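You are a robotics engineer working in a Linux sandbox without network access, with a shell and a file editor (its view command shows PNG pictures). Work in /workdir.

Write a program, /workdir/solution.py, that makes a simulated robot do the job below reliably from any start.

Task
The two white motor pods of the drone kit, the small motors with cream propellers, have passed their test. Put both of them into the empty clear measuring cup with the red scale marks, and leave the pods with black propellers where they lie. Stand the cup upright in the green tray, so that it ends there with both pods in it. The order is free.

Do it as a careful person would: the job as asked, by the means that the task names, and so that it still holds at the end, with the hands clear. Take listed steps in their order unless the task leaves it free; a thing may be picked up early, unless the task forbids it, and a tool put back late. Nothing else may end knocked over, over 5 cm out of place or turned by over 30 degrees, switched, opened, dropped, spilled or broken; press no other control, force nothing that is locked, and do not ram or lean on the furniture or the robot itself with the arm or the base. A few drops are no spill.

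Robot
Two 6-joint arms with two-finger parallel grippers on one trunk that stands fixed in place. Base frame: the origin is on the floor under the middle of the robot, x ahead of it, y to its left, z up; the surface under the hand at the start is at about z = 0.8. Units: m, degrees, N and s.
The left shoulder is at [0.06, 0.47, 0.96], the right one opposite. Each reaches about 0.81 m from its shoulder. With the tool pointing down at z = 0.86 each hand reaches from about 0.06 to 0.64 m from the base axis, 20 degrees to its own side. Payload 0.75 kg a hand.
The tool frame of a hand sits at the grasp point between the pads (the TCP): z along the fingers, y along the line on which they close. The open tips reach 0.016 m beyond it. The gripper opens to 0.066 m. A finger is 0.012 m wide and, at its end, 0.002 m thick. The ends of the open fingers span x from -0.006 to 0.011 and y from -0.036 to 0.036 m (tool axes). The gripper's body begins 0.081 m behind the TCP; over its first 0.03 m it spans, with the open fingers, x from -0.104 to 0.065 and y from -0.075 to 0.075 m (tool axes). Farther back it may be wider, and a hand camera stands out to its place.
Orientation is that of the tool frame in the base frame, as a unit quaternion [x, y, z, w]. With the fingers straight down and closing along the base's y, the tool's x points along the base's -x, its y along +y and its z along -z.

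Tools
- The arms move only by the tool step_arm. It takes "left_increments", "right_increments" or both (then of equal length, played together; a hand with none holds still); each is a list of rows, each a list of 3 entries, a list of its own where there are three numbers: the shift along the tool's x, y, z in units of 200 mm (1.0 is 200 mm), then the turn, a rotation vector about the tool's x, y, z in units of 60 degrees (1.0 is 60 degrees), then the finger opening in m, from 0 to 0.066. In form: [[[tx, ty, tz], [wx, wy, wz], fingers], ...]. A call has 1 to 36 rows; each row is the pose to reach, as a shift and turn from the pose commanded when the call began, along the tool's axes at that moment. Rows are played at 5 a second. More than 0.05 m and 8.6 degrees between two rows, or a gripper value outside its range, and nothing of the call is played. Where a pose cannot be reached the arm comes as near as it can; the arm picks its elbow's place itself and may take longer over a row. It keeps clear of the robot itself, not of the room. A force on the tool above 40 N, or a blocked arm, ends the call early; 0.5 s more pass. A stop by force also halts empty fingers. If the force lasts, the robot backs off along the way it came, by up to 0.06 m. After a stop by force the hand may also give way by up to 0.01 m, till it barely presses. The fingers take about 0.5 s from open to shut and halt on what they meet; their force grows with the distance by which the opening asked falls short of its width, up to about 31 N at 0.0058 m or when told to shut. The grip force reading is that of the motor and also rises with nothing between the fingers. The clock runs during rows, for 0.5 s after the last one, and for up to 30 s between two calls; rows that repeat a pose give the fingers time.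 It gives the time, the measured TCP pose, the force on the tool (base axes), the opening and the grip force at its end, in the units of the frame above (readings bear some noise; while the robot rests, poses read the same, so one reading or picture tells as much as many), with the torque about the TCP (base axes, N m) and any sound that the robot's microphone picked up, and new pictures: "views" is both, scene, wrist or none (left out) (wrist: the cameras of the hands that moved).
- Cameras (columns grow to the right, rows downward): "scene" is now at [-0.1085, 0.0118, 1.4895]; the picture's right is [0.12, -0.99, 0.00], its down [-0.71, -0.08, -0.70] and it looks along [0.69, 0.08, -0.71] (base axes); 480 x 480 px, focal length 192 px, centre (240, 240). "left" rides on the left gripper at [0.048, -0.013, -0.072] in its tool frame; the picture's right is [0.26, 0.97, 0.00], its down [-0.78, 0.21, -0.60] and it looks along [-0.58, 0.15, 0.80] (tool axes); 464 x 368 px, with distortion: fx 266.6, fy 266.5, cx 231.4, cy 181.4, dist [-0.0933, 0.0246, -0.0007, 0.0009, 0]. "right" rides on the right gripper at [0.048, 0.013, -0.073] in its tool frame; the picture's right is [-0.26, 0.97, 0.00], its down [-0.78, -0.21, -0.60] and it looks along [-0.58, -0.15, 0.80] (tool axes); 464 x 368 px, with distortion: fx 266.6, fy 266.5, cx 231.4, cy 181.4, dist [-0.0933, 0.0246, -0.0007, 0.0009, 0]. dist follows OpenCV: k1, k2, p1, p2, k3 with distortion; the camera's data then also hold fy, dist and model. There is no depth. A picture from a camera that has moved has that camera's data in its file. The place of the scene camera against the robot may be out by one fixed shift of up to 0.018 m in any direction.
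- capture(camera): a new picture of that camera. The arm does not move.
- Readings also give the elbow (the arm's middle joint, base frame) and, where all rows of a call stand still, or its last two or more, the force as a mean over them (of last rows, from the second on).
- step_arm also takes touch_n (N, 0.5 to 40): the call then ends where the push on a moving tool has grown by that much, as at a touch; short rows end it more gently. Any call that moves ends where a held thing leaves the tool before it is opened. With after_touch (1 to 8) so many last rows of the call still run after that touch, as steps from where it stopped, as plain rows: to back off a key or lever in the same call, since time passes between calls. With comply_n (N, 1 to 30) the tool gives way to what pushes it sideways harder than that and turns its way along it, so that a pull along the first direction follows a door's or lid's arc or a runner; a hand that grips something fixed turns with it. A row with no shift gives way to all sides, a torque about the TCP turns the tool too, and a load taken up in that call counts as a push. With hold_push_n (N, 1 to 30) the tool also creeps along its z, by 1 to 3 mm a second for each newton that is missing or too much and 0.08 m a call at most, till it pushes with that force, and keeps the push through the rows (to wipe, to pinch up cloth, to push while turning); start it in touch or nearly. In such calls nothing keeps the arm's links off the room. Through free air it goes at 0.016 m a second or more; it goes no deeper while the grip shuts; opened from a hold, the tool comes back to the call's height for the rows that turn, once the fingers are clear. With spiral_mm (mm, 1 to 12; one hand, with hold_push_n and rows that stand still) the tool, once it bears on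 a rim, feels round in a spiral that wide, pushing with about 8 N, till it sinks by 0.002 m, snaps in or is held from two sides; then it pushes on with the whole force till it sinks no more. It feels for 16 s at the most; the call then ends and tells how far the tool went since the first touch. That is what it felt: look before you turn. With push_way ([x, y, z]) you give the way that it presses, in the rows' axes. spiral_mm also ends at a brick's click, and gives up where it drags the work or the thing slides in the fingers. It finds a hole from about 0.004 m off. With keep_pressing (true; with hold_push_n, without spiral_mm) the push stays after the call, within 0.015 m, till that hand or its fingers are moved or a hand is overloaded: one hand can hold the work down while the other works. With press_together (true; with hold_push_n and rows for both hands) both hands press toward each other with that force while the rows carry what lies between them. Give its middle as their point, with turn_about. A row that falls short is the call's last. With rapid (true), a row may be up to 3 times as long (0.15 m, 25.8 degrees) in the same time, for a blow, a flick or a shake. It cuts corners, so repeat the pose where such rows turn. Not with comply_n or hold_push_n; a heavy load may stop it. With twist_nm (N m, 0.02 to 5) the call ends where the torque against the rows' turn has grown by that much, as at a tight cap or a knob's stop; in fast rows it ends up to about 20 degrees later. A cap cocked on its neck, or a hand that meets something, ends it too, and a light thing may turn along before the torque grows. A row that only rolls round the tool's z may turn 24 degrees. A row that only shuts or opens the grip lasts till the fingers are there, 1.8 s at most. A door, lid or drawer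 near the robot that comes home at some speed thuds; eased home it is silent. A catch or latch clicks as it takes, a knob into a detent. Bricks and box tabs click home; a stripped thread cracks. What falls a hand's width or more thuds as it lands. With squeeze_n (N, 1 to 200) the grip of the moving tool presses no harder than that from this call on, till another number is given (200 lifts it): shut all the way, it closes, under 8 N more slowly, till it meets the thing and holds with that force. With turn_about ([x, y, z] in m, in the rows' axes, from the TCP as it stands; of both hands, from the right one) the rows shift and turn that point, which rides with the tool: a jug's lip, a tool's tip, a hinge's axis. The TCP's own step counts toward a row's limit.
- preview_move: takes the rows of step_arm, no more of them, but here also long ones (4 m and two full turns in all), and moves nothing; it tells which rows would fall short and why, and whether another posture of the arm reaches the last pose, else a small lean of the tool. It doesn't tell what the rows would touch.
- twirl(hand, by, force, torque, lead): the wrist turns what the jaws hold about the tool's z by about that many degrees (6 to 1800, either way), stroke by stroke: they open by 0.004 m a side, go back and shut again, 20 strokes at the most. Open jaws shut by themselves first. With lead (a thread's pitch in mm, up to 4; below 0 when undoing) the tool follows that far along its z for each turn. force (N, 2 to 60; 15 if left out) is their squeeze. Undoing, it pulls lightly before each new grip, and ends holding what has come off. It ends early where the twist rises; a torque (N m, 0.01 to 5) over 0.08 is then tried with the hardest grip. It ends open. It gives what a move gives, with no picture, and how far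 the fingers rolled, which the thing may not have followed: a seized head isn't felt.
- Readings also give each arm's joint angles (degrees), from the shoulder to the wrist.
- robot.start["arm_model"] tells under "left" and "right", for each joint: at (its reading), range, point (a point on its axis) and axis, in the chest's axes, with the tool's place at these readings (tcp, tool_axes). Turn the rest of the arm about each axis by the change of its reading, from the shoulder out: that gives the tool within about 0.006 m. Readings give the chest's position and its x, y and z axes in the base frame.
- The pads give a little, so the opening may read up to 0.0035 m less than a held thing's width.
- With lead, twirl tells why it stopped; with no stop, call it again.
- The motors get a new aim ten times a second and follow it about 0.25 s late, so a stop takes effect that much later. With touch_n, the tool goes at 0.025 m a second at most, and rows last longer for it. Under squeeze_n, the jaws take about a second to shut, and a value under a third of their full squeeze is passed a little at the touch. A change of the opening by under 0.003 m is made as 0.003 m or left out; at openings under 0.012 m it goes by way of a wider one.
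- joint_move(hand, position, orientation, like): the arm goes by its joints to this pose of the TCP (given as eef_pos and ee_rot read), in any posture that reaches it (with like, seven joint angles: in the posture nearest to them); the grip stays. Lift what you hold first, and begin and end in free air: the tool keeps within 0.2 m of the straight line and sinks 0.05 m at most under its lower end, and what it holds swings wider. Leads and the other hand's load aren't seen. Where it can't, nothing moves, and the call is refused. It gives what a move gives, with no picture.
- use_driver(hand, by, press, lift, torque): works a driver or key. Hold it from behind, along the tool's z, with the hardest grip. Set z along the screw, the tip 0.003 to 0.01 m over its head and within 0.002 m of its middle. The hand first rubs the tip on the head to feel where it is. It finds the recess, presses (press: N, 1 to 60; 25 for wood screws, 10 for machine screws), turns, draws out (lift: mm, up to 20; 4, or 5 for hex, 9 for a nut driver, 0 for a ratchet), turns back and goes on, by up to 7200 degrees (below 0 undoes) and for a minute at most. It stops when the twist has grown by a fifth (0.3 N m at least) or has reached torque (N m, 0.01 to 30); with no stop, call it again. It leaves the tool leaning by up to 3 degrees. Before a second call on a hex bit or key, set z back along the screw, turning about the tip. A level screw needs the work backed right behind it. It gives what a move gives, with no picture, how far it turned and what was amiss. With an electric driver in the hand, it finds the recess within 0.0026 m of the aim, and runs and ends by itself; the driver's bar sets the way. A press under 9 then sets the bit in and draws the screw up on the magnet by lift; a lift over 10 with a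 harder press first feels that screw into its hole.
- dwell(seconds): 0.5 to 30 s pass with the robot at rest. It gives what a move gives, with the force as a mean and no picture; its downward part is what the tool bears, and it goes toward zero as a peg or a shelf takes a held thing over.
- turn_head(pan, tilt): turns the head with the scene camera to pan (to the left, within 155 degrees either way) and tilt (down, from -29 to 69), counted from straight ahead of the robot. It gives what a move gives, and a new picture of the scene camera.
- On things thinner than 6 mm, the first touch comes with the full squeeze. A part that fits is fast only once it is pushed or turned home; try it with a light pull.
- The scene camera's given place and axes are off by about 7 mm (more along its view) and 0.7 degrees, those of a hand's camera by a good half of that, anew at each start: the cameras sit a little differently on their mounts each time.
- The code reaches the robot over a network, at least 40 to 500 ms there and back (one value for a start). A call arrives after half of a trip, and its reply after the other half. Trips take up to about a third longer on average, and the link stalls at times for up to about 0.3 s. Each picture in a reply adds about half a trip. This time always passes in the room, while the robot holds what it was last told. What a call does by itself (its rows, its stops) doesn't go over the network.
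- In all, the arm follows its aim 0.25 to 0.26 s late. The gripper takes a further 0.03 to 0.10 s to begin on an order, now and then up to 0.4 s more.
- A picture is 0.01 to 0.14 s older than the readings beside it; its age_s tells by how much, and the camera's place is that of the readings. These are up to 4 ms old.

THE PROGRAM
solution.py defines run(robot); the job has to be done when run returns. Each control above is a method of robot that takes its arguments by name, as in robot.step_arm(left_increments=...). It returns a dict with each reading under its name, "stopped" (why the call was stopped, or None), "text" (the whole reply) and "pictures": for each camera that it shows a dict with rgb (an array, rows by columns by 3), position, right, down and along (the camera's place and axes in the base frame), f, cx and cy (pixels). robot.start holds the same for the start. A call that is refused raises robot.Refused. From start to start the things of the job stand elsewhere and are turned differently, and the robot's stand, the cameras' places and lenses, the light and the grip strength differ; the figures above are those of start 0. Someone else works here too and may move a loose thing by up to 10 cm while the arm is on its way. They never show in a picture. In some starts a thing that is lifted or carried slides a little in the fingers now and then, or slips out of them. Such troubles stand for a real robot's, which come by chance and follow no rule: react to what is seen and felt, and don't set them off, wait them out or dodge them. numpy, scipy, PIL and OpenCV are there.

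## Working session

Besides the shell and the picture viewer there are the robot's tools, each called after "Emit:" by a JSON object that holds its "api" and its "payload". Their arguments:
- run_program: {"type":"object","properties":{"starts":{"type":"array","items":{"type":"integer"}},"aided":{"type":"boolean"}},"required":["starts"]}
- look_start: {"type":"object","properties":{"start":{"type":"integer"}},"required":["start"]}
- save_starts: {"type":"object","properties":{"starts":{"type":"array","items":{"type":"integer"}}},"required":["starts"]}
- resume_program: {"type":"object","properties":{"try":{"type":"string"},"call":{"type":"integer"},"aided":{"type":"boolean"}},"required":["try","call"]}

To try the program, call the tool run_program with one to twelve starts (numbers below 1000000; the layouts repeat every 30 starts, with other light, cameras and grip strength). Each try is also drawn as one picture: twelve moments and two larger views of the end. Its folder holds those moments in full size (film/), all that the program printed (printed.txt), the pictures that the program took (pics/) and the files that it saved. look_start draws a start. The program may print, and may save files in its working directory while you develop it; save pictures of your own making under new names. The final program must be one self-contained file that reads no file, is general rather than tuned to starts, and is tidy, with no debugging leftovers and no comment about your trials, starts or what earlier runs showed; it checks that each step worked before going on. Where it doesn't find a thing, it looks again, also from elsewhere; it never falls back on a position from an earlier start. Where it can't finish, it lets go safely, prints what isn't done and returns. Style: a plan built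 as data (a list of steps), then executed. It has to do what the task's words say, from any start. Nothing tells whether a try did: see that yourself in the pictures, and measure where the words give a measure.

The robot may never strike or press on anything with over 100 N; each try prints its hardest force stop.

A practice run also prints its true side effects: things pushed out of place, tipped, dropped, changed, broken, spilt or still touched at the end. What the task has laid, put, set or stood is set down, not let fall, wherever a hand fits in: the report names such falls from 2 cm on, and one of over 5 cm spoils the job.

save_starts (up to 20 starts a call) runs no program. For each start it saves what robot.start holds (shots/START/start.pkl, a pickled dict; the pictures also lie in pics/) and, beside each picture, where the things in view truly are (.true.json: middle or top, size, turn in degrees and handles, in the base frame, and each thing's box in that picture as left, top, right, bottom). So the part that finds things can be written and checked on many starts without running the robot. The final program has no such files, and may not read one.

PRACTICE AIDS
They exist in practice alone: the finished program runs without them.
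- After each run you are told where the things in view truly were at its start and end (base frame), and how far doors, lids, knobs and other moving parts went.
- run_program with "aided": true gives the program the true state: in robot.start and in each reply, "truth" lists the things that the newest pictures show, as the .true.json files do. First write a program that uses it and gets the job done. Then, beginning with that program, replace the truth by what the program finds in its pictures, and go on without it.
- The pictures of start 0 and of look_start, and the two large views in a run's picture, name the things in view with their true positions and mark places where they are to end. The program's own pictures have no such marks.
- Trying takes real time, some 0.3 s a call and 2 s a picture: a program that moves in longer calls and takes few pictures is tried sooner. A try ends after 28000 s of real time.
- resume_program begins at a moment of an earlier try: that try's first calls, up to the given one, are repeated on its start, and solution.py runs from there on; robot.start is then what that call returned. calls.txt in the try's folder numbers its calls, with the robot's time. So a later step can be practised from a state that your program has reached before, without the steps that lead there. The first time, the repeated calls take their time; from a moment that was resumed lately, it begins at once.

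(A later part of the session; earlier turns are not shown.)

```bash
cd /workdir; cat src/h_job.py
```

```text
# ---------------------------------------------------------------- the job

SURVEY = np.array([[20, 12, 85, 0, 53, -150], [35, -10, 110, 0, 70, -50], [50, -15, 118, 0, 65, 60],
                   [60, -18, 119, 0, 48, 150], [55, -3, 104, 0, 49, 150], [75, 19, 79, 0, 42, 150],
                   [62, 19, 79, 0, 42, 150], [48, 19, 79, 0, 42, 150], [32, 19, 79, 0, 42, 150]], float)
ON_THE_BENCH, IN_THE_CUP = (0.0, 0.062), (0.03, 0.13)
CLEAR_CUP, LEAST_CUP, LEAST_EXPECTED_CUP, LEAST_TRAY = 0.5, 0.34, 0.25, 0.55
LEAST_PINCH, LEAST_CUP_GRIP = 0.001, 0.04
IN_PASSING, AT_A_GLANCE = 1, 2


def note(*values):
    pass


def spot_under(pod):
    return np.r_[pod.at(POD_MIDDLE)[:2], TABLE + 0.02]


class Job:
    """What is known of the bench, and the actions that the plan is made of. None stands for: to be looked at."""

    def __init__(self, robot):
        self.arm, self.other_arm = Arm(robot, "left"), Arm(robot, "right")
        self.setbacks, self.overview, self.surveys, self.overview_searched = 0, None, 0, False
        self.cup, self.cup_hint, self.cup_doubt, self.cup_misses = None, None, 0, 0
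        self.tray, self.tray_hint, self.tray_doubt = None, None, False
        self.loose, self.contents, self.unseen, self.pod_hints = [], [], [], []
        self.held, self.poised, self.taken_at = None, False, None
        self.carry, self.cup_width = None, None
        self.withdrawn = False

    # What holds at present

    def arm_suits(self):
        return self.setbacks < 2

    def arm_aside(self):
        return self.other_arm.q[0] < 8

    def surveyed(self):
        return self.overview is not None

    def cup_known(self):
        return self.cup is not None

    def pods_known(self):
        return sum(pod.white for pod in self.loose + self.contents) + (self.held is not None) >= 2

    def is_in(self, pod):
        middles = pod.at(np.array([POD_MIDDLE, POD_BALANCE])) - self.cup.place
        return middles[:, 2].max() < CUP_HEIGHT - 0.002 and np.hypot(*middles[:, :2].T).max() < CUP_FOOT

    def loaded(self, count):
        return sum(pod.white and self.is_in(pod) for pod in self.contents) >= count

    def picked(self, count):
        return self.held is not None or self.loaded(count)

    def brought(self, count):
        return self.poised or self.loaded(count)

    def tray_known(self):
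        return self.tray is not None

    def cup_stood(self):
        """A cup that is moved out of the tray while a pod is on its way gets that pod first."""
        return self.tray.spare(self.cup.place) > -0.003 or self.held is not None

    def cup_taken(self):
        return self.carry is not None or self.cup_stood()

    # Looking

    def visit(self, postures):
        """A picture from each of these postures."""
        views = []
        for q in postures:
            self.arm.travel(q)
            views.append(self.arm.hide_load(self.arm.look(learn=True)))
        self.arm.eye.calibrate()
        return views

    def get_clear(self):
        self.arm.rise()
        if self.held is None:
            self.arm.opening = WIDE_OPEN

    def look_around(self, target, distance, slant, count):
        self.get_clear()
        return self.visit(self.arm.tour(target, distance, slant, count))

    def change_hands(self):
        """Leave the rest to the other arm, whose camera has to see everything for itself."""
        self.withdraw()
        self.arm, self.other_arm, self.setbacks, self.withdrawn = self.other_arm, self.arm, 0, False
        self.overview = self.cup = self.tray = None
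        self.pod_hints, self.loose = self.pod_hints + [spot_under(pod) for pod in self.loose if pod.white], []

    def make_room(self):
        self.other_arm.travel(np.r_[5.0, self.other_arm.q[1:]])

    def survey(self):
        self.get_clear()
        postures = SURVEY + (0, -9, 6)[self.surveys % 3] * np.eye(6)[0]
        self.overview = self.visit(postures[:4]) + self.visit(postures[4:])
        self.surveys, self.overview_searched = self.surveys + 1, False

    def near_bench(self, ahead):
        """The middle of the working arm's part of the bench, this far ahead."""
        return np.array([ahead, -0.1 * MIRROR[self.arm.side]])

    def floor_at(self, place):
        return TABLE + TRAY_FLOOR * (self.tray_hint is not None and self.tray_hint.spare(place) > -0.01)

    def shift_cup(self, place):
        """Take the cup, and the pods with it, to be at this place now."""
        for pod in self.contents + self.unseen:
            pod.place = pod.place + place - self.cup_hint
        if self.cup_hint is not None and np.linalg.norm(place - self.cup_hint) > 0.004:
            self.cup_doubt, self.tray = 0, None
        self.cup_hint = place

    def inspect_cup(self):
        if self.cup_hint is None or self.cup_misses:
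            sighted = locate_cup(self.overview, self.near_bench(0.4), 0.32)
            if self.cup_hint is None or sighted.score > CLEAR_CUP:
                self.shift_cup(sighted.place)
        near, floor = self.cup_hint, self.floor_at(self.cup_hint)
        distance, slant = ((0.2, 45), (0.16, 55), (0.24, 35))[self.cup_misses % 3]
        views = self.look_around(near + 0.05 * UP, distance, slant, 5)
        cup, lately = locate_cup(views, near, 0.13, floor), locate_cup(views[-2:], near, 0.13, floor)
        note("cup", cup.place, cup.score, "lately", lately.place, lately.score)
        if lately.score > CLEAR_CUP and np.linalg.norm(lately.place - cup.place) > 0.004:
            cup, views = lately, None
        elif cup.score < CLEAR_CUP and self.contents + self.unseen:
            cup = self.cup_by_contents(views, near, floor) or cup
        if cup.score < (LEAST_CUP if np.linalg.norm(cup.place - near) > 0.006 else LEAST_EXPECTED_CUP):
            self.cup_misses, self.overview = self.cup_misses + 1, None
            raise Trouble("the cup is not to be seen")
        self.cup_misses = 0
        self.shift_cup(cup.place)
        if views is None or np.linalg.norm(cup.place - near) > 0.04:
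            raise Trouble("the cup has been moved")
        if self.contents + self.unseen:
            self.find_contents(views, cup)
        self.cup = cup

    def cup_by_contents(self, views, near, floor):
        """Against some backgrounds the cup hardly shows, but the pods that it holds aloft do."""
        expected = self.contents + self.unseen
        pods = recognise_pods(views, expected)
        if pods:
            shifts = [min((pod.place - other.place for other in expected), key=np.linalg.norm) for pod in pods]
            cup = locate_cup(views, near + np.mean(shifts, 0), 0.003, floor)
        else:
            pods = detect_pods(views, near, 0.12, (0.05, 0.13), [], len(expected))
            middles = [pod.at(POD_MIDDLE) for pod in pods if pod.at(POD_MIDDLE)[2] > TABLE + 0.045]
            cup = locate_cup(views, np.mean(middles, 0), 0.012, floor) if middles else None
        note("cup by pods", cup and cup.place, cup and cup.score, pods)
        return cup and Cup(cup.place, CLEAR_CUP)

    def find_contents(self, views, cup):
        expected = self.contents + self.unseen
        for distance in (0.16, 0.2, None):
            found = recognise_pods(views, expected)
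            found += detect_pods(views, cup.place, 0.07, IN_THE_CUP, found, len(expected) - len(found))
            found = [pod for pod in found if np.linalg.norm((pod.at(POD_BALANCE) - cup.place)[:2]) < 0.05
                     and pod.at(POD_BALANCE)[2] > TABLE + 0.03]
            note("contents", found)
            if len(found) == len(expected) or distance is None:
                break
            views = views + self.look_around(cup.place + 0.075 * UP, distance, 55, 4)
        expected.sort(key=lambda pod: min((np.linalg.norm(pod.place - other.place) for other in found), default=0))
        self.contents, self.unseen = found, expected[len(found):]
        if self.unseen:
            self.pod_hints.append(np.r_[cup.place[:2], TABLE + 0.02])

    def find_pods(self):
        if not self.pod_hints and self.overview_searched:
            self.overview, self.cup, self.setbacks = None, None, self.setbacks + 1
            raise Trouble("a white pod is not to be seen")
        if not self.pod_hints:
            self.pod_hints, self.overview_searched = likely_pod_spots(self.overview, self.near_bench(0.5), 0.36)[:3], True
        spot, views = self.pod_hints.pop(0), []
        for distance in (0.21, 0.26):
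            views += self.look_around(spot, distance, 50, 6)
            away = [pod for pod in self.loose if np.abs(pod.at(POD_MIDDLE) - spot)[:2].max() > 0.1]
            found = recognise_pods(views, [pod for pod in self.loose if pod not in away])
            found += detect_pods(views, spot, 0.12, ON_THE_BENCH, self.contents + found)
            note("pods at", spot, found)
            self.loose = found + [pod for pod in away if not any(pod.overlaps(other) for other in found)]
            if self.pods_known():
                self.pod_hints, self.unseen = [], []
                return

    def find_tray(self):
        near = self.tray_hint or locate_tray(self.overview, np.array([0.4, 0.0]), 0.32)
        tray = locate_tray(self.look_around(near.place + 0.05 * UP, 0.24, 40, 3), near.place, 0.13)
        note("tray", tray.place, tray.yaw, tray.score)
        if tray.score < LEAST_TRAY:
            self.tray_hint = self.overview = None
            raise Trouble("the green tray is not to be seen")
        self.tray_doubt &= bool(np.linalg.norm(tray.place - near.place) < 0.008)
        self.tray = self.tray_hint = tray

    def confirm_cup(self, view, care):
        """Check that the cup stands where it stood. A doubt calls for a better look, which settles doubts of its kind."""
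        evidence = self.cup.shows(self.arm.hide_load(view).hide(balls_of(self.contents)))
        note("confirm", evidence, care)
        if evidence < 0.66 and care > self.cup_doubt:
            self.cup, self.cup_doubt = self.cup if care == IN_PASSING else None, care
            raise Trouble("the cup may have been moved")

    def glance_at_cup(self, bound_for):
        """Look down at the cup from close by the posture that the arm is bound for, without holding a pod high over it."""
        self.get_clear()
        q, _, strain = self.arm.outlooks(self.cup.place + 0.04 * UP, 0.19, 50)
        if self.held is not None:
            places, axes = self.arm.eye.tool_pose(q)
            aside = np.linalg.norm((places + axes @ self.held.at(POD_BALANCE) - self.cup.place)[:, :2], axis=1)
            strain = strain + 15 * np.maximum(0.07 - aside, 0)
        self.arm.travel(q[np.argmin(strain + 0.01 * np.abs(q - bound_for).max(1))], 0.025)
        return self.arm.look()

    # The pods

    def obstacles(self, apart=()):
        things = self.loose + self.contents + [self.cup, self.tray_hint]
        return balls_of(thing for thing in things if thing is not None and thing not in apart)

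    def lose_track(self, pod):
        """Forget where a pod lies, so that it is looked for again."""
        if pod in self.contents:
            self.cup = None
        else:
            self.loose.remove(pod)
            self.pod_hints = [spot_under(pod)]

    def pick_pod(self):
        """Take a pod that has not gone right into the cup, else the nearest white one that can be taken."""
        if all(self.is_in(pod) for pod in self.contents):
            pods = sorted((pod for pod in self.loose if pod.white), key=lambda pod: pod.place[0])
        else:
            pods = [max(self.contents, key=lambda pod: pod.at(POD_MIDDLE)[2])]
        for planner, action in ((plan_pinch, self.pinch_pod), (plan_turn_over, self.turn_pod_over)):
            for least_gap in (0.0005, -0.003):
                for pod in pods:
                    if poses := planner(self.arm, pod, self.obstacles([pod]), least_gap):
                        return action(pod, poses)
            self.setbacks += 1
        self.lose_track(pods[0])
        raise Trouble("no way to take hold of a pod")

    def take_pod(self, pod, pose, opening, squeeze, widths):
        """Shut the fingers on a pod and check that they hold it; gives the pod in the tool frame."""
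        arm, (place, axes) = self.arm, pose
        ready = place - STAND_OFF * axes[:, 2]
        arm.rise()
        arm.opening = opening
        arm.travel(arm.eye.joints_for(ready + 0.06 * UP, axes))
        arm.slide((ready, axes))
        arm.settle((ready, axes))
        view, tips = arm.look(), place + TIP * axes[:, 2]
        again = pod.copy().fit([view], (3, 2, 1), pod.keep_near(0.002))
        shift = np.cross(again.at((tips - pod.place) @ pod.axes) - tips, unit(tips - view.place))
        note("ready", again, "shift", np.linalg.norm(shift), again.shows([view], *again.parts()))
        if again.score < 0.12 or np.linalg.norm(shift) > 0.005:
            self.lose_track(pod)
            raise Trouble("a pod has been moved")
        arm.slide((place - 0.008 * axes[:, 2], axes), 0.005)
        arm.slide(pose, 0.004)
        arm.settle(pose)
        arm.grip(0.0, 8, squeeze_n=squeeze)
        note("shut", arm.width)
        if not widths[0] < arm.width < widths[1]:
            arm.let_go(opening)
            arm.slide((ready, axes), 0.005)
            self.lose_track(pod)
            raise Trouble("the fingers missed a pod")
        (self.contents if pod in self.contents else self.loose).remove(pod)
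        self.taken_at = arm.pose
        return pod.carried(undone(arm.pose))

    def lift_pod(self, pod):
        place, axes = self.taken_at
        self.arm.load = pod.balls()
        self.arm.slide((place + 0.045 * plan_lift(pod.carried(self.taken_at), self.obstacles()), axes), 0.005)
        self.arm.rise()

    def pinch_pod(self, pod, pose):
        pod = self.take_pod(pod, pose, PINCH_OPENING, 200, (0.0012, 0.006))
        self.held, self.arm.least_width, self.setbacks = Pinched(pod), LEAST_PINCH, 0
        self.lift_pod(pod)
        self.follow_held(self.arm.look())

    def turn_pod_over(self, pod, poses):
        pod = self.take_pod(pod, poses[0], BODY_OPENING, 12, (0.005, 0.014))
        self.lift_pod(pod)
        self.lay_pod_down(pod, poses[1], BODY_OPENING)

    def follow_held(self, view):
        """See how the pod now sits in the fingers, and tell how far it has slid."""
        before = self.held.copy()
        self.held.follow(self.arm.eye.from_tool(view))
        self.arm.load = self.held.balls()
        note("held", self.held.carried(self.arm.pose), "was", before.carried(self.arm.pose), self.held.score, self.arm.width)
        return np.linalg.norm(self.arm.load - before.balls(), axis=1).max()

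    def held_shows(self):
        """Whether the latest look found the pod in the fingers; if they read shut, it has to show twice as well."""
        return self.held.score > LEAST_HELD * (1 if self.arm.width > LEAST_PINCH else 2)

    def release_planner(self):
        return Release(self.arm, self.held, self.cup, self.contents, self.obstacles([self.cup] + self.contents))

    def above_cup(self, place, axes):
        """The pose straight above this one at which the held pod clears the cup and what is in it."""
        top = balls_of([self.cup] + self.contents)[:, 2].max() - TABLE
        return place + (top + 0.012 - self.arm.load_height(place, axes)) * UP, axes

    def bring_pod(self):
        place, axes = self.release_planner().anywhere(not self.contents)
        view = self.glance_at_cup(self.arm.eye.joints_for(*self.above_cup(place, axes)))
        slid = self.follow_held(view)
        if not self.held_shows():
            raise Slipped("the pod does not show in the fingers")
        self.confirm_cup(view, AT_A_GLANCE)
        if slid > 0.003:
            place, axes = self.release_planner().anywhere(not self.contents)
        place, axes = self.above_cup(place, axes)
        self.arm.travel(self.arm.eye.joints_for(place + 0.02 * UP, axes), 0.025)
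        self.arm.slide((place, axes))
        self.poised = True

    def check_pod_and_cup(self):
        view = self.arm.look()
        slid = self.follow_held(view)
        self.confirm_cup(view, IN_PASSING)
        return slid

    def put_pod(self):
        arm, self.poised = self.arm, False
        self.check_pod_and_cup()
        place, axes = self.release_planner().near(arm.pose[1], 4)
        arm.slide(self.above_cup(place, axes))
        arm.settle(self.above_cup(place, axes))
        for above in (0.03, 0.012):
            arm.slide((place + above * UP, axes), 0.005)
        if self.check_pod_and_cup() > 0.003:
            arm.slide(self.above_cup(place, axes))
            self.poised = True
            raise Trouble("the pod has slid in the fingers")
        arm.slide((place + 0.001 * UP, axes), 0.003)
        arm.settle((place + 0.001 * UP, axes), tries=2)
        note("release", self.held.carried(arm.pose))
        self.contents.append(self.held.carried(arm.pose))
        self.held, self.cup, self.cup_doubt = None, None, 0
        self.leave_pod((place, axes), RELEASE_OPENING)

    def leave_pod(self, pose, opening):
        self.arm.let_go(opening)
        self.arm.slide((pose[0] - 0.025 * pose[1][:, 2], pose[1]), 0.004)
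        self.arm.slide((pose[0] - 0.04 * pose[1][:, 2] + 0.07 * UP, pose[1]), 0.015)

    def expect_below(self, pod):
        """This pod, given in the tool frame, leaves the fingers: look for it on the bench, and in the cup if that is near."""
        pod, self.held = pod.carried(self.arm.pose), None
        self.pod_hints = [spot_under(pod)]
        if np.linalg.norm((pod.at(POD_MIDDLE) - self.cup_hint)[:2]) < 0.08:
            self.unseen, self.cup = self.unseen + [pod], None

    def lay_pod_down(self, pod, pose, opening):
        self.arm.least_width = None
        self.arm.rise()
        self.arm.travel(self.arm.eye.joints_for(pose[0] + 0.07 * UP, pose[1]), 0.025)
        self.arm.slide(pose, 0.005)
        self.expect_below(pod)
        self.leave_pod(pose, opening)

    def put_pod_back(self):
        self.lay_pod_down(self.held, (self.taken_at[0] + 0.012 * UP, self.taken_at[1]), RELEASE_OPENING)

    # The cup

    def take_cup(self):
        arm = self.arm
        goal, obstacles = self.tray.place + TRAY_FLOOR * UP, self.obstacles([self.cup] + self.contents)
        (place, axes), end = plan_carry(arm, self.cup, goal, self.contents, obstacles, self.tray.balls())
        ready = place - 0.06 * axes[:, 2]
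        self.confirm_cup(self.glance_at_cup(self.arm.eye.joints_for(ready + 0.07 * UP, axes)), AT_A_GLANCE)
        arm.travel(self.arm.eye.joints_for(ready + 0.07 * UP, axes))
        arm.slide((ready, axes))
        arm.settle((ready, axes))
        self.confirm_cup(arm.look(), IN_PASSING)
        arm.slide((place - 0.02 * axes[:, 2], axes), 0.006)
        arm.slide((place, axes), 0.005)
        arm.settle((place, axes))
        arm.grip(0.0, 9, squeeze_n=25)
        note("shut on cup", arm.width, arm.squeeze)
        if not 0.046 < arm.width < 0.06:
            self.cup = None
            self.leave_cup()
            raise Trouble("the fingers missed the cup")
        arm.least_width, self.cup_width, self.carry, self.taken_at = LEAST_CUP_GRIP, arm.width, end, (place, axes)

    def carried_pods(self, pose):
        """The pods in the held cup when the tool has this pose."""
        return [pod.carried(undone(self.taken_at)).carried(pose) for pod in self.contents]

    def expect_cup_at(self, pose):
        """The held cup leaves the fingers with the tool at this pose: have it and the tray looked at again."""
        self.contents = self.carried_pods(pose)
        self.cup_hint = pose[0] + pose[1] @ ((self.cup.place - self.taken_at[0]) @ self.taken_at[1])
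        self.cup, self.cup_doubt, self.tray, self.carry = None, 0, None, None

    def leave_cup(self):
        place, axes = self.arm.pose
        self.arm.let_go(WIDE_OPEN)
        self.arm.slide((place - 0.06 * axes[:, 2], axes), 0.006)
        self.arm.rise()

    def cup_sunk(self):
        """How far the held cup has slid down, going by how far its taper has pushed the fingers apart."""
        return max(self.arm.width - self.cup_width, 0.0) / 2 * CUP_HEIGHT / (CUP_RIM - CUP_FOOT)

    def carry_cup_over(self, pose):
        """Carry the cup at a height that clears the tray's wall, and make sure of that height shortly before the end."""
        arm, height = self.arm, self.taken_at[0][2] + CUP_LIFT
        way = np.linalg.norm((pose[0] - arm.pose[0])[:2])
        for place, axes in zip(*between(arm.pose, pose, [1 - 0.11 / way, 1.0] if way > 0.15 else [1.0])):
            for _ in range(3):
                if arm.pose[0][2] < height + self.cup_sunk() - 0.006:
                    arm.slide((np.r_[arm.pose[0][:2], height + self.cup_sunk()], arm.pose[1]), 0.006)
            over = np.r_[place[:2], height + self.cup_sunk()], axes
            arm.slide(over, 0.012)
        arm.settle(over, 0.003, 2)

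    def lower_cup(self, pose):
        """Bring the cup down to where it stands with the tool at this pose, and tell how far it has stayed above that."""
        for above, step in ((0.008, 0.005), (-0.001, 0.003)):
            self.arm.slide((pose[0] + (above + self.cup_sunk()) * UP, pose[1]), step, free=False)
        note("lowered", self.arm.pose[0][2] - pose[0][2], "sunk", self.cup_sunk())
        return self.arm.pose[0][2] - pose[0][2] - self.cup_sunk()

    def release_cup(self, pose):
        self.expect_cup_at(pose)
        self.leave_cup()

    def stand_cup_in_tray(self):
        self.carry_cup_over(self.carry)
        evidence = self.tray.shows(self.arm.look().hide(balls_of(self.carried_pods(self.arm.pose))))
        note("tray below", evidence)
        if evidence < 0.6 and not self.tray_doubt:
            self.tray_doubt = True
            self.put_back()
            raise Trouble("the tray may have been moved")
        if self.lower_cup(self.carry) > 0.6 * TRAY_HEIGHT:
            self.put_back()
            raise Trouble("the cup has not come down to the tray's floor")
        self.release_cup(self.carry)

    # Ending, and mishaps

    def withdraw(self):
        self.arm.rise()
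        self.arm.travel(SURVEY[0] * [1, 1, 1, 1, 1, 0])
        self.withdrawn = True

    def put_back(self):
        """Set down whatever the hand holds where it was taken."""
        if self.carry is not None:
            self.carry_cup_over(self.taken_at)
            self.lower_cup(self.taken_at)
            self.release_cup(self.taken_at)
        elif self.held is not None:
            self.put_pod_back()

    def recover(self):
        """Take stock when the load may have slipped out. A pod can hang on although the fingers read shut."""
        arm, (place, axes) = self.arm, self.arm.pose
        if self.carry is not None:
            self.release_cup((np.r_[place[:2], self.taken_at[0][2]], axes))
        elif self.held is not None:
            self.follow_held(arm.look())
            if not self.held_shows() and arm.width > LEAST_PINCH:
                self.put_pod_back()
            elif not self.held_shows():
                self.expect_below(self.held)
                arm.let_go(RELEASE_OPENING)

    def attempt(self, purpose, action):
        """Do an action; if it fails, say why and leave things so that the plan can go on."""
        try:
            action(self)
        except self.arm.robot.Refused as refusal:
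            print(f"Trying to {purpose}: a move was refused ({refusal}).")
            self.arm.adrift = True
        except Trouble as trouble:
            print(f"Trying to {purpose}: {trouble}.")
            if isinstance(trouble, Slipped):
                self.attempt("take stock", Job.recover)


# Each step: what it is for, how to tell that this holds, what to do otherwise, and how often that may be tried.
PLAN = [
    ("choose an arm that can reach the pods", Job.arm_suits, Job.change_hands, 3),
    ("move the idle arm aside", Job.arm_aside, Job.make_room, 8),
    ("look over the bench", Job.surveyed, Job.survey, 10),
    ("find the cup and see what is in it", Job.cup_known, Job.inspect_cup, 40),
    ("find the green tray", Job.tray_known, Job.find_tray, 14),
    ("take hold of the cup", Job.cup_taken, Job.take_cup, 12),
    ("stand the cup in the tray", Job.cup_stood, Job.stand_cup_in_tray, 8),
    ("find both white pods", Job.pods_known, Job.find_pods, 16),
    ("pick up a white pod", lambda job: job.picked(1), Job.pick_pod, 10),
    ("bring it over the cup", lambda job: job.brought(1), Job.bring_pod, 20),
    ("put it into the cup", lambda job: job.loaded(1), Job.put_pod, 20),
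    ("pick up the other white pod", lambda job: job.picked(2), Job.pick_pod, 12),
    ("bring that one over the cup", lambda job: job.brought(2), Job.bring_pod, 24),
    ("put it into the cup as well", lambda job: job.loaded(2), Job.put_pod, 24),
    ("take the hand away", lambda job: job.withdrawn, Job.withdraw, 3),
]


def run(robot):
    """Do the first step of the plan whose result does not hold, again and again, till all of them hold."""
    job, tries = Job(robot), [0] * len(PLAN)
    while (number := next((n for n, step in enumerate(PLAN) if not step[1](job)), None)) is not None:
        purpose, _, action, most = PLAN[number]
        if tries[number] == most:
            job.attempt("put down what is held", Job.put_back)
            job.attempt("take the hand away", Job.withdraw)
            print(f"Not done: could not {purpose}, nor do the steps after that.")
            return
        tries[number] += 1
        note("STEP", purpose)
        job.attempt(purpose, action)
    print("Both white pods are in the cup, and the cup stands in the tray.")
```

```bash
cd /workdir; cat src/f_bench.py; cat src/c_hand.py; cat dev/calls.py; cat dev/aims.py; cat dev/dbg.py; cat dev/lg2.sh
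```

```text
# ---------------------------------------------------------------- searching the bench

TRAY_SIZE, TRAY_HEIGHT, TRAY_FLOOR = np.array([0.12, 0.085]), 0.022, 0.003


def mosaic(views, grid, measure):
    """Weighted sum over the views of a measure of their pixels at each point of a grid, and the sum of the weights."""
    total, seen = 0.0, 0.0
    for view in views:
        uv, offset = view.project(grid), grid - view.place
        distance = np.linalg.norm(offset, axis=-1)
        weight = view.sees(uv) * (offset @ view.axes[:, 2] > 0.3 * distance) * (offset[..., 2] / distance) ** 4
        total, seen = total + sample(measure(view).astype(np.float32), uv) * weight, seen + weight
    return total, seen


def small_cream_things(view):
    r, g, b = np.moveaxis(view.rgb.astype(np.float32) + 5, -1, 0)
    small = stands_out(dark_and_pale(view, 1)[..., 1], 13)
    return np.clip(small / 0.6 - 0.4, 0, 1) * (r > b) * (r < 1.5 * g) * (g < 1.1 * r)


def thin_black_things(view):
    return thin_dark_lines(view) * np.clip(2 - view.rgb.max(-1) / 45, 0, 1)


def likely_pod_spots(views, middle, half):
    """Places where thin black and small cream things lie together, likeliest first."""
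    grid, promise = table_grid(middle, half, 0.002, TABLE + 0.02), 1.0
    for measure in (thin_black_things, small_cream_things):
        total, seen = (cv2.GaussianBlur(a, (0, 0), 10) for a in mosaic(views, grid, measure))
        promise = promise * total / (seen + 0.1)
    promise = cv2.GaussianBlur(promise, (0, 0), 14)
    peaks = (promise == ndimage.maximum_filter(promise, 41)) & (promise > 0)
    return list(grid[peaks][np.argsort(-promise[peaks])])


def green_things(view):
    r, g, b = np.moveaxis(view.rgb.astype(np.float32) + 4, -1, 0)
    return np.clip((np.minimum(g / r - 0.1, g / b) - 1.05) / 0.15, 0, 1)


class Tray:
    def __init__(self, place, yaw, score):
        self.place, self.yaw, self.score = place, yaw, score

    def spare(self, cup):
        """Gap between the foot of a cup at this place and the nearest wall (below zero: not inside)."""
        local = (cup - self.place) @ turn(2, self.yaw)
        return (TRAY_SIZE / 2 - 0.003 - np.abs(local[:2])).min() - CUP_FOOT

    def balls(self):
        edge = np.linspace(-0.5, 0.5, 13)
        rim = np.concatenate([np.c_[edge, 0 * edge + side][:, ::order] for side in (-0.5, 0.5) for order in (1, -1)])
        local = np.c_[rim * TRAY_SIZE, np.full(len(rim), TRAY_HEIGHT - 0.002)]
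        return np.c_[self.place + local @ turn(2, self.yaw).T, np.full(len(rim), 0.002)]

    def shows(self, view):
        """How well the green in one view agrees with the tray's outline there; 1 if too little of it is in view to tell."""
        grid = table_grid(self.place, 0.12, 0.003, TABLE + TRAY_HEIGHT)
        beyond = [(np.abs((points - self.place) @ turn(2, self.yaw))[..., :2] - TRAY_SIZE / 2).max(-1) for points in
                  (grid, view.place + (grid - view.place) * (view.place[2] - TABLE) / (view.place[2] - grid[..., 2:]))]
        uv = view.project(grid)
        seen, green = view.sees(uv) & ((grid - view.place) @ view.axes[:, 2] > 0.02), sample(green_things(view), uv) > 0.3
        inside, outside = seen & (beyond[0] < -0.003), seen & (np.minimum(*beyond) > 0.012)
        either = inside.sum() + (green & outside).sum()
        return (green & inside).sum() / either if either > 40 else 1.0


def locate_tray(views, near, half):
    """The best place within a square for a green rectangle of the tray's size with nothing green around it."""
    grid = table_grid(near, half + 0.09, 0.002, TABLE + 0.6 * TRAY_HEIGHT)
    green, seen = mosaic(views, grid, green_things)
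    green, seen = green / (seen + 0.02), seen / (seen + 0.02)
    patch, scores, yaws = table_grid(np.zeros(2), 0.09, 0.002), [], np.arange(0, 180, 3)
    for yaw in yaws:
        beyond = (np.abs(patch @ turn(2, yaw))[..., :2] - TRAY_SIZE / 2).max(-1)
        shares = []
        for band in (beyond < 0) & (beyond > -0.02), (beyond > 0) & (beyond < 0.014):
            total, count = (cv2.filter2D(a, -1, band / band.sum())[45:-45, 45:-45] for a in (green, seen))
            shares.append(total / np.maximum(count, 0.5))
        scores.append(shares[0] - shares[1])
    scores = np.array(scores)
    best = np.unravel_index(scores.argmax(), scores.shape)[0]
    weight = np.maximum(scores[best] - scores.max() + 0.04, 0)
    place = np.average(grid[45:-45, 45:-45].reshape(-1, 3), 0, weight.ravel())
    return Tray(np.r_[place[:2], TABLE], float(yaws[best]), float(scores.max()))


# Lower and upper corners, in the tool frame, of the gripper's slide, camera, motor and wrist.
HAND_BOXES = np.array([[[-0.028, -0.077, -0.115], [0.028, 0.077, -0.08]], [[0.02, -0.036, -0.115], [0.068, 0.036, -0.064]],
                       [[-0.105, -0.036, -0.14], [0.0, 0.036, -0.08]], [[-0.04, -0.04, -0.25], [0.04, 0.04, -0.11]]])
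STAND_EDGE = np.array([0.16, 0.795])


def box_distance(gaps):
    return np.linalg.norm(np.maximum(gaps, 0), axis=-1) + np.minimum(gaps.max(-1), 0)


def hand_clearance(local, opening):
    """Rough distance from the gripper of points given in the tool frame (below zero: inside)."""
    x, y, back = local[..., 0], np.abs(local[..., 1]) - opening / 2, TIP - local[..., 2]
    half, inner, outer = (np.interp(back, FINGER[:, 0], FINGER[:, n]) for n in (1, 2, 3))
    gap = box_distance(np.stack([np.maximum(-back, back - 0.1), 0.94 * (np.abs(x) - half),
                                 np.maximum(inner - y, 0.92 * (y - outer))], -1))
    for low, high in HAND_BOXES:
        gap = np.minimum(gap, box_distance(np.maximum(low - local, local - high)))
    return gap


def hand_heights(place, axes, opening):
    """Height over the table of the lowest point of the fingers, and of the rest of the hand."""
    rise = axes[..., 2, :]
    fingers = (rise @ finger_corners(opening).reshape(-1, 3).T).min(-1)
    body = (rise[..., None, None, :] * HAND_BOXES).min(-2).sum(-1).min(-1)
    return place[..., 2] + fingers - TABLE, place[..., 2] + body - TABLE


def clear_of_robot(side, place, axes):
    """Whether the hand keeps off the plate that the arms stand on, and off its own arm's foot."""
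    corners = np.concatenate([np.transpose(every(*box.T)) for box in HAND_BOXES] + [finger_corners(WIDE_OPEN).reshape(-1, 3)])
    points = place[..., None, :] + corners @ flipped(axes)
    off_foot = np.linalg.norm((points - SHOULDER[side])[..., :2], axis=-1) > 0.15
    return ((box_distance(points[..., ::2] - STAND_EDGE) > 0.045) & off_foot).all(-1)
import pickle,sys,numpy as np
L=pickle.load(open(f'/workdir/runs/{sys.argv[1]}/log.pkl','rb')); a,b=map(int,sys.argv[2:4])
for i,(n,r,k) in enumerate(L):
    if a<=i+1<=b:
        T=r.get('truth',[]); c=next((t['centre'] for t in T if t['name']=='measuring cup'),[0,0,0])
        print(i+1,n[:4],r.get('t',''),r.get('left_eef_pos',''),r.get('left_grip_width',''),r.get('left_finger_force',''),r.get('left_ft_force',''),len(k.get('left_increments',[])),c,[((np.array(t['centre'])-c+[0,0,.04])*1000).round().astype(int).tolist() for t in T if 'white clock' in t['name']],(r.get('stopped') or '')[:50])
from mod import *
def aims(run):
    L=pickle.load(open(f'../runs/{run}/log.pkl','rb')); cmd=None; out=[]
    for i,(n,r,k) in enumerate(L):
        if n=='joint_move' and k['hand']=='left': cmd=(np.array(k['position']),Rotation.from_quat(k['orientation']).as_matrix()); out.append((i+1,inverse('left',*cmd)[None],q_of(r),r))
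        if n=='step_arm' and 'left_increments' in k:
            P=[(cmd[0]+cmd[1]@np.array(x[0])*.2,cmd[1]@spin(np.radians(np.array(x[1])*60))) for x in k['left_increments']]
            out.append((i+1,np.array([inverse('left',*p) for p in P]),q_of(r),r)); cmd=P[-1]
            if r.get('stopped'): cmd=forward('left',q_of(r))
    return out
if __name__=='__main__':
    print([j['range'] for j in start_of(0)['arm_model']['left']['joints']] if 'joints' in start_of(0)['arm_model']['left'] else start_of(0)['arm_model']['left']['range'])
    a,b=map(int,sys.argv[2:4]); t=0
    for n,A,q,r in aims(sys.argv[1]):
        if a<=n<=b: print(n,len(A),'dt %.1f'%(r['t']-t),'first',A[0][1:3].round(1),'aim',A[-1].round(1),'q-aim',(q-A[-1]).round(2),'z',r['left_eef_pos'][2])
        t=r['t']
import time,traceback
_run=run; STATE={}
def _fmt(v):
    if isinstance(v,Pod):
        j=STATE['job']; c=j.cup_hint if j.cup_hint is not None else np.zeros(3)
        s='<%s hub %s z %s b %.0f s %.2f'%('W' if v.white else 'b',v.place.round(4),v.axes[:,2].round(2),v.blade,v.score)
        if np.linalg.norm((v.place-c)[:2])<.06: s+=' mid %s com %s up %s'%(((v.at(POD_MIDDLE)-c)*1000).round(),((v.at(POD_BALANCE)-c)*1000).round(),v.axes[2].round(2))
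        return s+'>'
    if isinstance(v,list): return ''.join('\n      '+_fmt(x) for x in v) if v and isinstance(v[0],Pod) else str([_fmt(x) for x in v])
    if isinstance(v,float): return '%.4g'%v
    return str(v)
NOTES=[]
def _plain(v): return [_plain(x) for x in v] if isinstance(v,list) else dict(v.__dict__) if isinstance(v,(Pod,Cup,Tray)) else v
def note(*values):
    NOTES.append((STATE['spy'].n,_plain(list(values))))
    spy=STATE['spy']; PRINT(spy.n,'t%.0f'%spy.last['t'],*[_fmt(v) for v in values])
    if values[0] in ('release','contents','shut','shut on cup'):
        c=next((t for t in spy.truth if t['name']=='measuring cup'),None)
        if c: PRINT('      TRUE cup',c['centre'],c.get('tilt'),[((np.array(t['centre'])-c['centre']+[0,0,.04])*1000).round().tolist() for t in spy.truth if 'white clock' in t['name']])
    if values[0] in ('release','held','ready') and spy.truth:
        j=STATE['job']; c=next((t for t in spy.truth if t['name']=='measuring cup'),None); pod=values[1]
        P=[t for t in spy.truth if t['name']=='propeller']
        if c and P and j.cup is not None:
            off=j.cup.place+[0,0,.04]-c['centre']; p=min(P,key=lambda t:np.linalg.norm(t['centre']+off-pod.place)); T=j.arm.pose[1]
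            PRINT('      hub err(tool)',((p['centre']+off-pod.place)@T*1000).round(1),'axis err',np.degrees(np.cross(pod.axes[:,2],unit(p['axis']))@T).round(1),'q',j.arm.q.round())
_init=Job.__init__
def _spy_init(self,robot): STATE['job']=self; _init(self,robot)
Job.__init__=_spy_init
_print=print
def print(*a,**k):
    _print(*a,**k)
    if 'file' not in k: PRINT('PRINT',*a)
_add=Eye.add
def _spy_add(self,*a,**k):
    v=_add(self,*a,**k); v.call=STATE['spy'].n; v.truth=STATE['spy'].truth; return v
Eye.add=_spy_add
def run(robot):
    spy=STATE['spy']=Spy(robot); pickle.dump(dict(robot.start),open('start.pkl','wb')); t=time.process_time()
    try: _run(spy)
    except Exception: PRINT(traceback.format_exc()); _print('CRASH')
    finally:
        PRINT('end',spy.n,spy.last['t'],'cpu',time.process_time()-t,STATE['job'].arm.eye.errors); save(); e=STATE['job'].arm.eye
        pickle.dump(dict(errors=e.errors,poses={v.call:(v.place,v.axes) for v in e.views},notes=NOTES),open('eye.pkl','wb'))
#!/bin/sh
# key lines only
for r in "$@"; do echo "== $r"; grep -E "^[0-9]+ t[0-9]+ (cup|confirm|tray|lowered|shut on cup|release)|## moved|STOPPED|SHORT|PRINT|TRUE|FAULT|Error|mid \[" ../runs/$r/out.txt | grep -v " held " | sed -E -e 's/<W hub.* s ([0-9.]+) mid (\[[^]]*\]).*up (\[[^]]*\])>/pod \1 \2/' -e 's/ t[0-9]+//' -e 's/lately \[[^]]*\]/l/' -e 's/([0-9]\.[0-9]{3})[0-9]+/\1/g' -e 's/## moved ([0-9]+) measuring cup \[[^]]*\]/MV\1/' -e 's/TRUE cup \[[^]]*\]/T/' -e 's/\.0([],])/\1/g' -e 's/\. / /g' -e 's/PRINT Trying to/!!/' -e 's/STOPPED ([0-9]+) (.{25}).*/STOP\1/' -e 's/\[-?[0-9]{3}, -?[0-9]+, -?[0-9]+\],? ?//g' -e 's/confirm/cf/' | tr '\n' '|' | sed 's/  */ /g'; echo; done
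```

```bash
cd /workdir; cat src/g_plans.py
```

```text
# ---------------------------------------------------------------- choosing grasps and releases

PINCH_OPENING, RELEASE_OPENING, BODY_OPENING, STAND_OFF = 0.016, 0.010, 0.024, 0.03


def clearance(places, axes, opening, balls):
    """For each tool pose the least distance between the hand and these balls."""
    if not len(balls) or not len(places):
        return np.full(len(places), 1.0)
    return np.array([(hand_clearance((balls[:, :3] - place) @ frame, opening) - balls[:, 3]).min()
                     for place, frame in zip(places, axes)])


def grasp_clearance(place, axes, opening, width, balls):
    """The least distance between the hand and these balls while it comes in open and shuts to this width."""
    way_in = place - np.linspace(0, STAND_OFF, 3)[:, None] * axes[:, 2]
    shutting = [clearance([place], [axes], gap, balls)[0] for gap in np.arange(width, opening, 0.005)]
    return min(*shutting, clearance(way_in, [axes] * 3, opening, balls).min())


def grasp_room(arm, places, axes):
    """Joint room for coming in to these tool poses and lifting from them."""
    return np.min([arm.ease(places + way, axes) for way in (0.0, -STAND_OFF * axes[..., 2], 0.07 * UP)], 0)


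def plan_pinch(arm, pod, obstacles, least_gap):
    """The tool pose that pinches a pod's guard with the body in view of the camera, or None.

    Best is one end of the guard, taken squarely. Fingers that come askew turn the pod into line as they shut.
    """
    end, where, slant, depth, skew = every([-1, 1], [0, 45, 48, 51], np.arange(10, 181, 5), [0.004, 0.005, 0.006],
                                           np.arange(-36, 37, 12))
    ahead, closing = turn(2, -end * slant)[..., 0], -end[:, None] * UP
    square = pod.axes @ np.stack([np.cross(closing, ahead), closing, ahead], -1)
    axes, pinched = turn(2, skew) @ square, pod.at(guard_arc(end * where))
    places = pinched + (depth - TIP)[:, None] * axes[..., 2]
    fingers, body = hand_heights(places, axes, PINCH_OPENING)
    appeal = 500 * depth - 0.15 * np.minimum(np.abs(where - 48), 12) - 0.044 * np.abs(slant - 90) - 0.25 * np.abs(skew)
    fine = np.flatnonzero((fingers > 0.003) & (body > 0.025) & (axes[:, 2, 2] < -0.1) & ((where > 0) | (slant > 130)))
    room = grasp_room(arm, places[fine], axes[fine])
    appeal[fine] += 0.25 * np.minimum(room, 16)
    best, best_score = None, -np.inf
    for n in sorted(fine[room > 3], key=lambda n: -appeal[n]):
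        if appeal[n] + 8 < best_score:
            break
        shut = pinched[n] + (depth[n] - TIP) * square[n, :, 2]
        own = min(clearance([places[n]], [axes[n]], PINCH_OPENING, pod.balls())[0],
                  clearance([shut], [square[n]], 0.003, pod.balls()[25:])[0])
        others = grasp_clearance(places[n], axes[n], PINCH_OPENING, 0.003, obstacles)
        score = appeal[n] + 1000 * min(others, 0.005) + 1500 * min(own, 0.002)
        if others > least_gap and own > -0.002 and score > best_score:
            best, best_score = (places[n], axes[n]), score
    return best


def plan_lay_down(arm, held, near, obstacles):
    """The tool pose that lays a pod, held by its body, on its side at a free spot near a place, or None."""
    x, y, azimuth, tilt, roll = every(*[np.arange(-0.1, 0.11, 0.05)] * 2, np.arange(0, 360, 20), np.arange(0, 71, 10), [0, 180])
    spots, axes = np.c_[near[0] + x, near[1] + y, TABLE + 0 * x], tool_axes(azimuth, tilt, roll)
    places, rise = spots - axes @ held.at(POD_MIDDLE), axes[:, 2] @ held.axes
    fingers, body = hand_heights(places, axes, BODY_OPENING)
    lowest = (axes[:, 2] @ held.balls()[:-16, :3].T - held.balls()[:-16, 3]).min(1) + places[:, 2] - TABLE
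    lift = 0.004 - np.min([fingers, body - 0.022, lowest], 0)
    places[:, 2] += lift
    apart = cKDTree(obstacles[:, :2]).query(spots[:, :2])[0]
    fine = np.flatnonzero((rise[:, 2] > -0.5 * np.maximum(rise[:, 0], 0)) & (lift < 0.03) & (apart > 0.045))
    room = grasp_room(arm, places[fine], axes[fine])
    cost = 100 * np.hypot(x, y)[fine] + 500 * (lowest + lift)[fine] - 10 * rise[fine, 0] - np.minimum(room, 20)
    for n in fine[room > 6][np.argsort(cost[room > 6])]:
        if grasp_clearance(places[n], axes[n], BODY_OPENING, 0.011, obstacles) > 0.008:
            return places[n], axes[n]
    return None


def plan_turn_over(arm, pod, obstacles, least_gap):
    """Tool poses that take a pod by its body and lay it on its side, or None."""
    around, slant, roll = every(np.arange(0, 360, 15), np.arange(20, 91, 10), [0, 180])
    axes = pod.axes @ turn(2, around) @ turn(1, slant) @ turn(2, roll)
    places = pod.at(-0.033 * UP) + (0.011 - TIP) * axes[..., 2]
    fingers, body = hand_heights(places, axes, BODY_OPENING)
    room = np.where((fingers > 0.003) & (body > 0.025), grasp_room(arm, places, axes), -90)
    others = np.r_[obstacles, pod.balls()[pod_balls(0)[:, 3] < 0.003]]
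    cost = np.abs(around - 180) + np.abs(slant - 50) - 3 * np.minimum(room, 12)
    for n in sorted(np.flatnonzero(room > 3), key=cost.__getitem__):
        start = places[n], axes[n]
        if grasp_clearance(*start, BODY_OPENING, 0.011, others) > least_gap:
            if end := plan_lay_down(arm, pod.carried(undone(start)), pod.place, obstacles):
                return start, end
    return None


def plan_lift(pod, obstacles):
    """The upward direction in which a pod comes free of its neighbours best."""
    azimuth, tilt = every(np.arange(0, 360, 30), [0, 12, 24, 36])
    ways = (turn(2, azimuth) @ turn(1, tilt))[..., 2]
    if not len(obstacles):
        return UP
    balls, tree = pod.balls(), cKDTree(obstacles[:, :3])
    apart, nearest = tree.query(balls[:, :3] + ways[:, None, None] * np.linspace(0.003, 0.045, 15)[:, None, None])
    gaps = (apart - balls[:, 3] - obstacles[nearest, 3]).min(-1)
    return ways[np.argmax(np.minimum(gaps, 0.004).mean(1) - 0.00002 * tilt)]


BALL_SIZES, FINE_ELBOW = np.array([1.2, 2.2, 4.0, 5.8]), 32.0


def rest_heights(contents):
    """For balls of each size, on a millimetre grid round the cup's axis: the height at which they come to rest."""
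    x, y = np.meshgrid(np.arange(-110, 111.0), np.arange(-110, 111.0), indexing="ij")
    out, maps = np.hypot(x, y), []
    foot, rim, top = 1000 * (CUP_FOOT - CUP_WALL), 1000 * (CUP_RIM - CUP_WALL), 1000 * CUP_HEIGHT
    for size in BALL_SIZES + 0.5:
        on_rim = top + 0.8 * np.sqrt(np.maximum(size ** 2 - np.maximum(np.abs(out - rim - 0.5) - 0.5, 0) ** 2, 0))
        height = np.where(out < rim - size, (out + size - foot) * top / (rim - foot), np.where(out < rim + 1 + size, on_rim, 0))
        for ball in contents:
            overlap = (size + ball[3]) ** 2 - (x - ball[0]) ** 2 - (y - ball[1]) ** 2
            height = np.where(overlap > 0, np.maximum(height, ball[2] + 0.8 * np.sqrt(np.abs(overlap))), height)
        maps.append(height)
    return np.array(maps, np.float32)


class Release:
    """Finds how a held pod (given in the tool frame) sinks deepest into the cup, beside what is already there."""

    def __init__(self, arm, held, cup, contents, obstacles):
        self.arm, self.held, self.cup, self.obstacles = arm, held, cup, obstacles
        heights = rest_heights(1000 * (balls_of(contents) - np.r_[cup.place, 0]))
        self.windows = np.lib.stride_tricks.sliding_window_view(heights, (35, 35), (1, 2))
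        back, across, side = every([0.001, 0.004, 0.007, 0.01, 0.014, 0.018, 0.024], np.linspace(-1, 1, 5), [-1, 1])
        half, outer = (np.interp(back, FINGER[:, 0], FINGER[:, n]) for n in (1, 3))
        fingers = np.c_[across * (half - 0.001), side * (RELEASE_OPENING / 2 + outer - 0.0014), TIP - back, 0 * back + 0.0012]
        self.balance = held.at(POD_BALANCE)
        self.balls = 1000 * (np.r_[held.balls(), fingers] - np.r_[self.balance, 0])

    def room(self, axes, places=None):
        """Joint room with these tool axes, from over the cup down into it and out again; fine moves need a bent elbow."""
        places = self.cup.place + 0.07 * UP - axes @ self.balance if places is None else places
        room = np.min([self.arm.ease(places + way, axes, FINE_ELBOW) for way in (0.0, 0.05 * UP, -0.04 * axes[..., 2])], 0)
        return np.where((hand_heights(places, axes, RELEASE_OPENING)[1] > 0.025) & (axes[..., 2, 2] < -0.17), room, -90)

    def sink(self, axes):
        """For these tool axes: the cost (about the pod's height in millimetres) of the best place, and that place."""
        points = self.balls[:, :3] @ axes.T
        cell, size = np.rint(points[:, :2]).astype(int) + 110 - 17, np.abs(self.balls[:, 3:] - BALL_SIZES).argmin(1)
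        height = (self.windows[size, cell[:, 0], cell[:, 1]] - points[:, 2, None, None].astype(np.float32)).max(0)
        height = cv2.GaussianBlur(height, (0, 0), 1.2)
        x, y = np.mgrid[-17:18, -17:18]
        middle = 1000 * axes @ (self.held.at(POD_MIDDLE) - self.balance)
        cost = height + 0.5 * middle[2] + np.maximum(np.hypot(x, y) - 14, 0)
        cost += np.maximum(np.hypot(x + middle[0], y + middle[1]) - 14, 0)
        best = np.unravel_index(cost.argmin(), cost.shape)
        return cost[best], self.cup.place + np.array([x[best], y[best], height[best]]) / 1000 - axes @ self.balance

    def best(self, axes, extra):
        """The best tool pose with one of these tool axes, each with an extra cost."""
        near = self.room(axes) > -2
        if near.any():
            axes, (costs, places) = axes[near], map(np.array, zip(*map(self.sink, axes[near])))
            room = self.room(axes, places)
            costs = costs + extra[near] + 0.06 * np.maximum(12 - room, 0) ** 2
            for n in sorted(np.flatnonzero(room > 0), key=costs.__getitem__):
                way_out = [places[n], places[n] - 0.04 * axes[n, :, 2]]
                if clearance(way_out, [axes[n]] * 2, RELEASE_OPENING, self.obstacles).min() > 0.01:
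                    return places[n], axes[n]
        raise Trouble("no way to bring a pod into the cup")

    def anywhere(self, first):
        """The best pose of all; for the first pod, one that leaves the arm room to turn for the second."""
        yaw, forth, sideways = every(np.arange(0, 360, 10), np.radians(np.arange(-32, 33, 8)), np.radians(np.arange(-42, 47, 8)))
        hand = np.sign(self.held.axes[1, 2])
        axes = turn(2, yaw) @ spin(np.c_[-hand * sideways, forth, 0 * yaw]) @ self.held.axes.T
        later = np.min([self.room(turn(2, hand * degrees) @ axes) for degrees in (-75, -45)], 0)
        return self.best(axes, first * 0.3 * np.clip(14 - later, 0, 30))

    def near(self, axes, degrees):
        """The best pose with tool axes close to these."""
        turns = np.radians(np.transpose(every(*[[-degrees, 0, degrees]] * 3)))
        return self.best(spin(turns) @ axes, 4 * np.linalg.norm(turns, axis=1))


CUP_LIFT = TRAY_HEIGHT + 0.016


def plan_carry(arm, cup, goal, contents, obstacles, walls):
    """Tool poses that take the cup from the side and set it down at the goal, turned as suits the arm."""
    height, tilt, roll, azimuth = every([0.04, 0.046, 0.052], np.arange(35, 76, 5), [0, 180], np.arange(0, 360, 10))
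    axes = tool_axes(azimuth, tilt, roll)
    ends = [place + height[:, None] * UP for place in (cup.place, goal)]
    rooms = [np.min([arm.ease(places + way, axes) for way in (0.0, CUP_LIFT * UP, -0.06 * axes[..., 2])], 0) for places in ends]
    rooms[0][hand_heights(ends[0], axes, WIDE_OPEN)[1] < 0.012] = -90
    own, found = balls_of([cup] + contents), []
    for n in np.flatnonzero(rooms[0] > 4):
        way_in = ends[0][n] - np.arange(0, 0.07, 0.015)[:, None] * axes[n, :, 2]
        gap = min(clearance(way_in, [axes[n]] * 5, WIDE_OPEN, np.r_[own, obstacles]).min(),
                  clearance(way_in[:1], [axes[n]], 2 * cup_radius(height[n]), balls_of(contents))[0] + 0.001)
        for m in range(n - n % 36, n - n % 36 + 36):
            turned = abs((azimuth[m] - azimuth[n] + 180) % 360 - 180)
            if gap > -0.001 and rooms[1][m] > 2 and turned <= 90:
                score = 2000 * min(gap, 0.004) + 0.3 * min(rooms[0][n], 15) + 0.4 * min(rooms[1][m], 15) + 100 * height[n]
                found.append((score - 0.02 * turned, n, m))
    for _, n, m in sorted(found, reverse=True)[:3000]:
        start, end = (ends[0][n] + CUP_LIFT * UP, axes[n]), (ends[1][m] + CUP_LIFT * UP, axes[m])
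        way = arm.eye.joints_for(*between(start, end, np.linspace(0, 1, 40)))
        if joint_room(way).min() > 2 and np.abs(np.diff(way, axis=0)).max() < 9:
            if clearance([ends[1][m]], [axes[m]], WIDE_OPEN, walls)[0] > 0.004:
                return (ends[0][n], axes[n]), (ends[1][m], axes[m])
    raise Trouble("no way to carry the cup to the tray")
```

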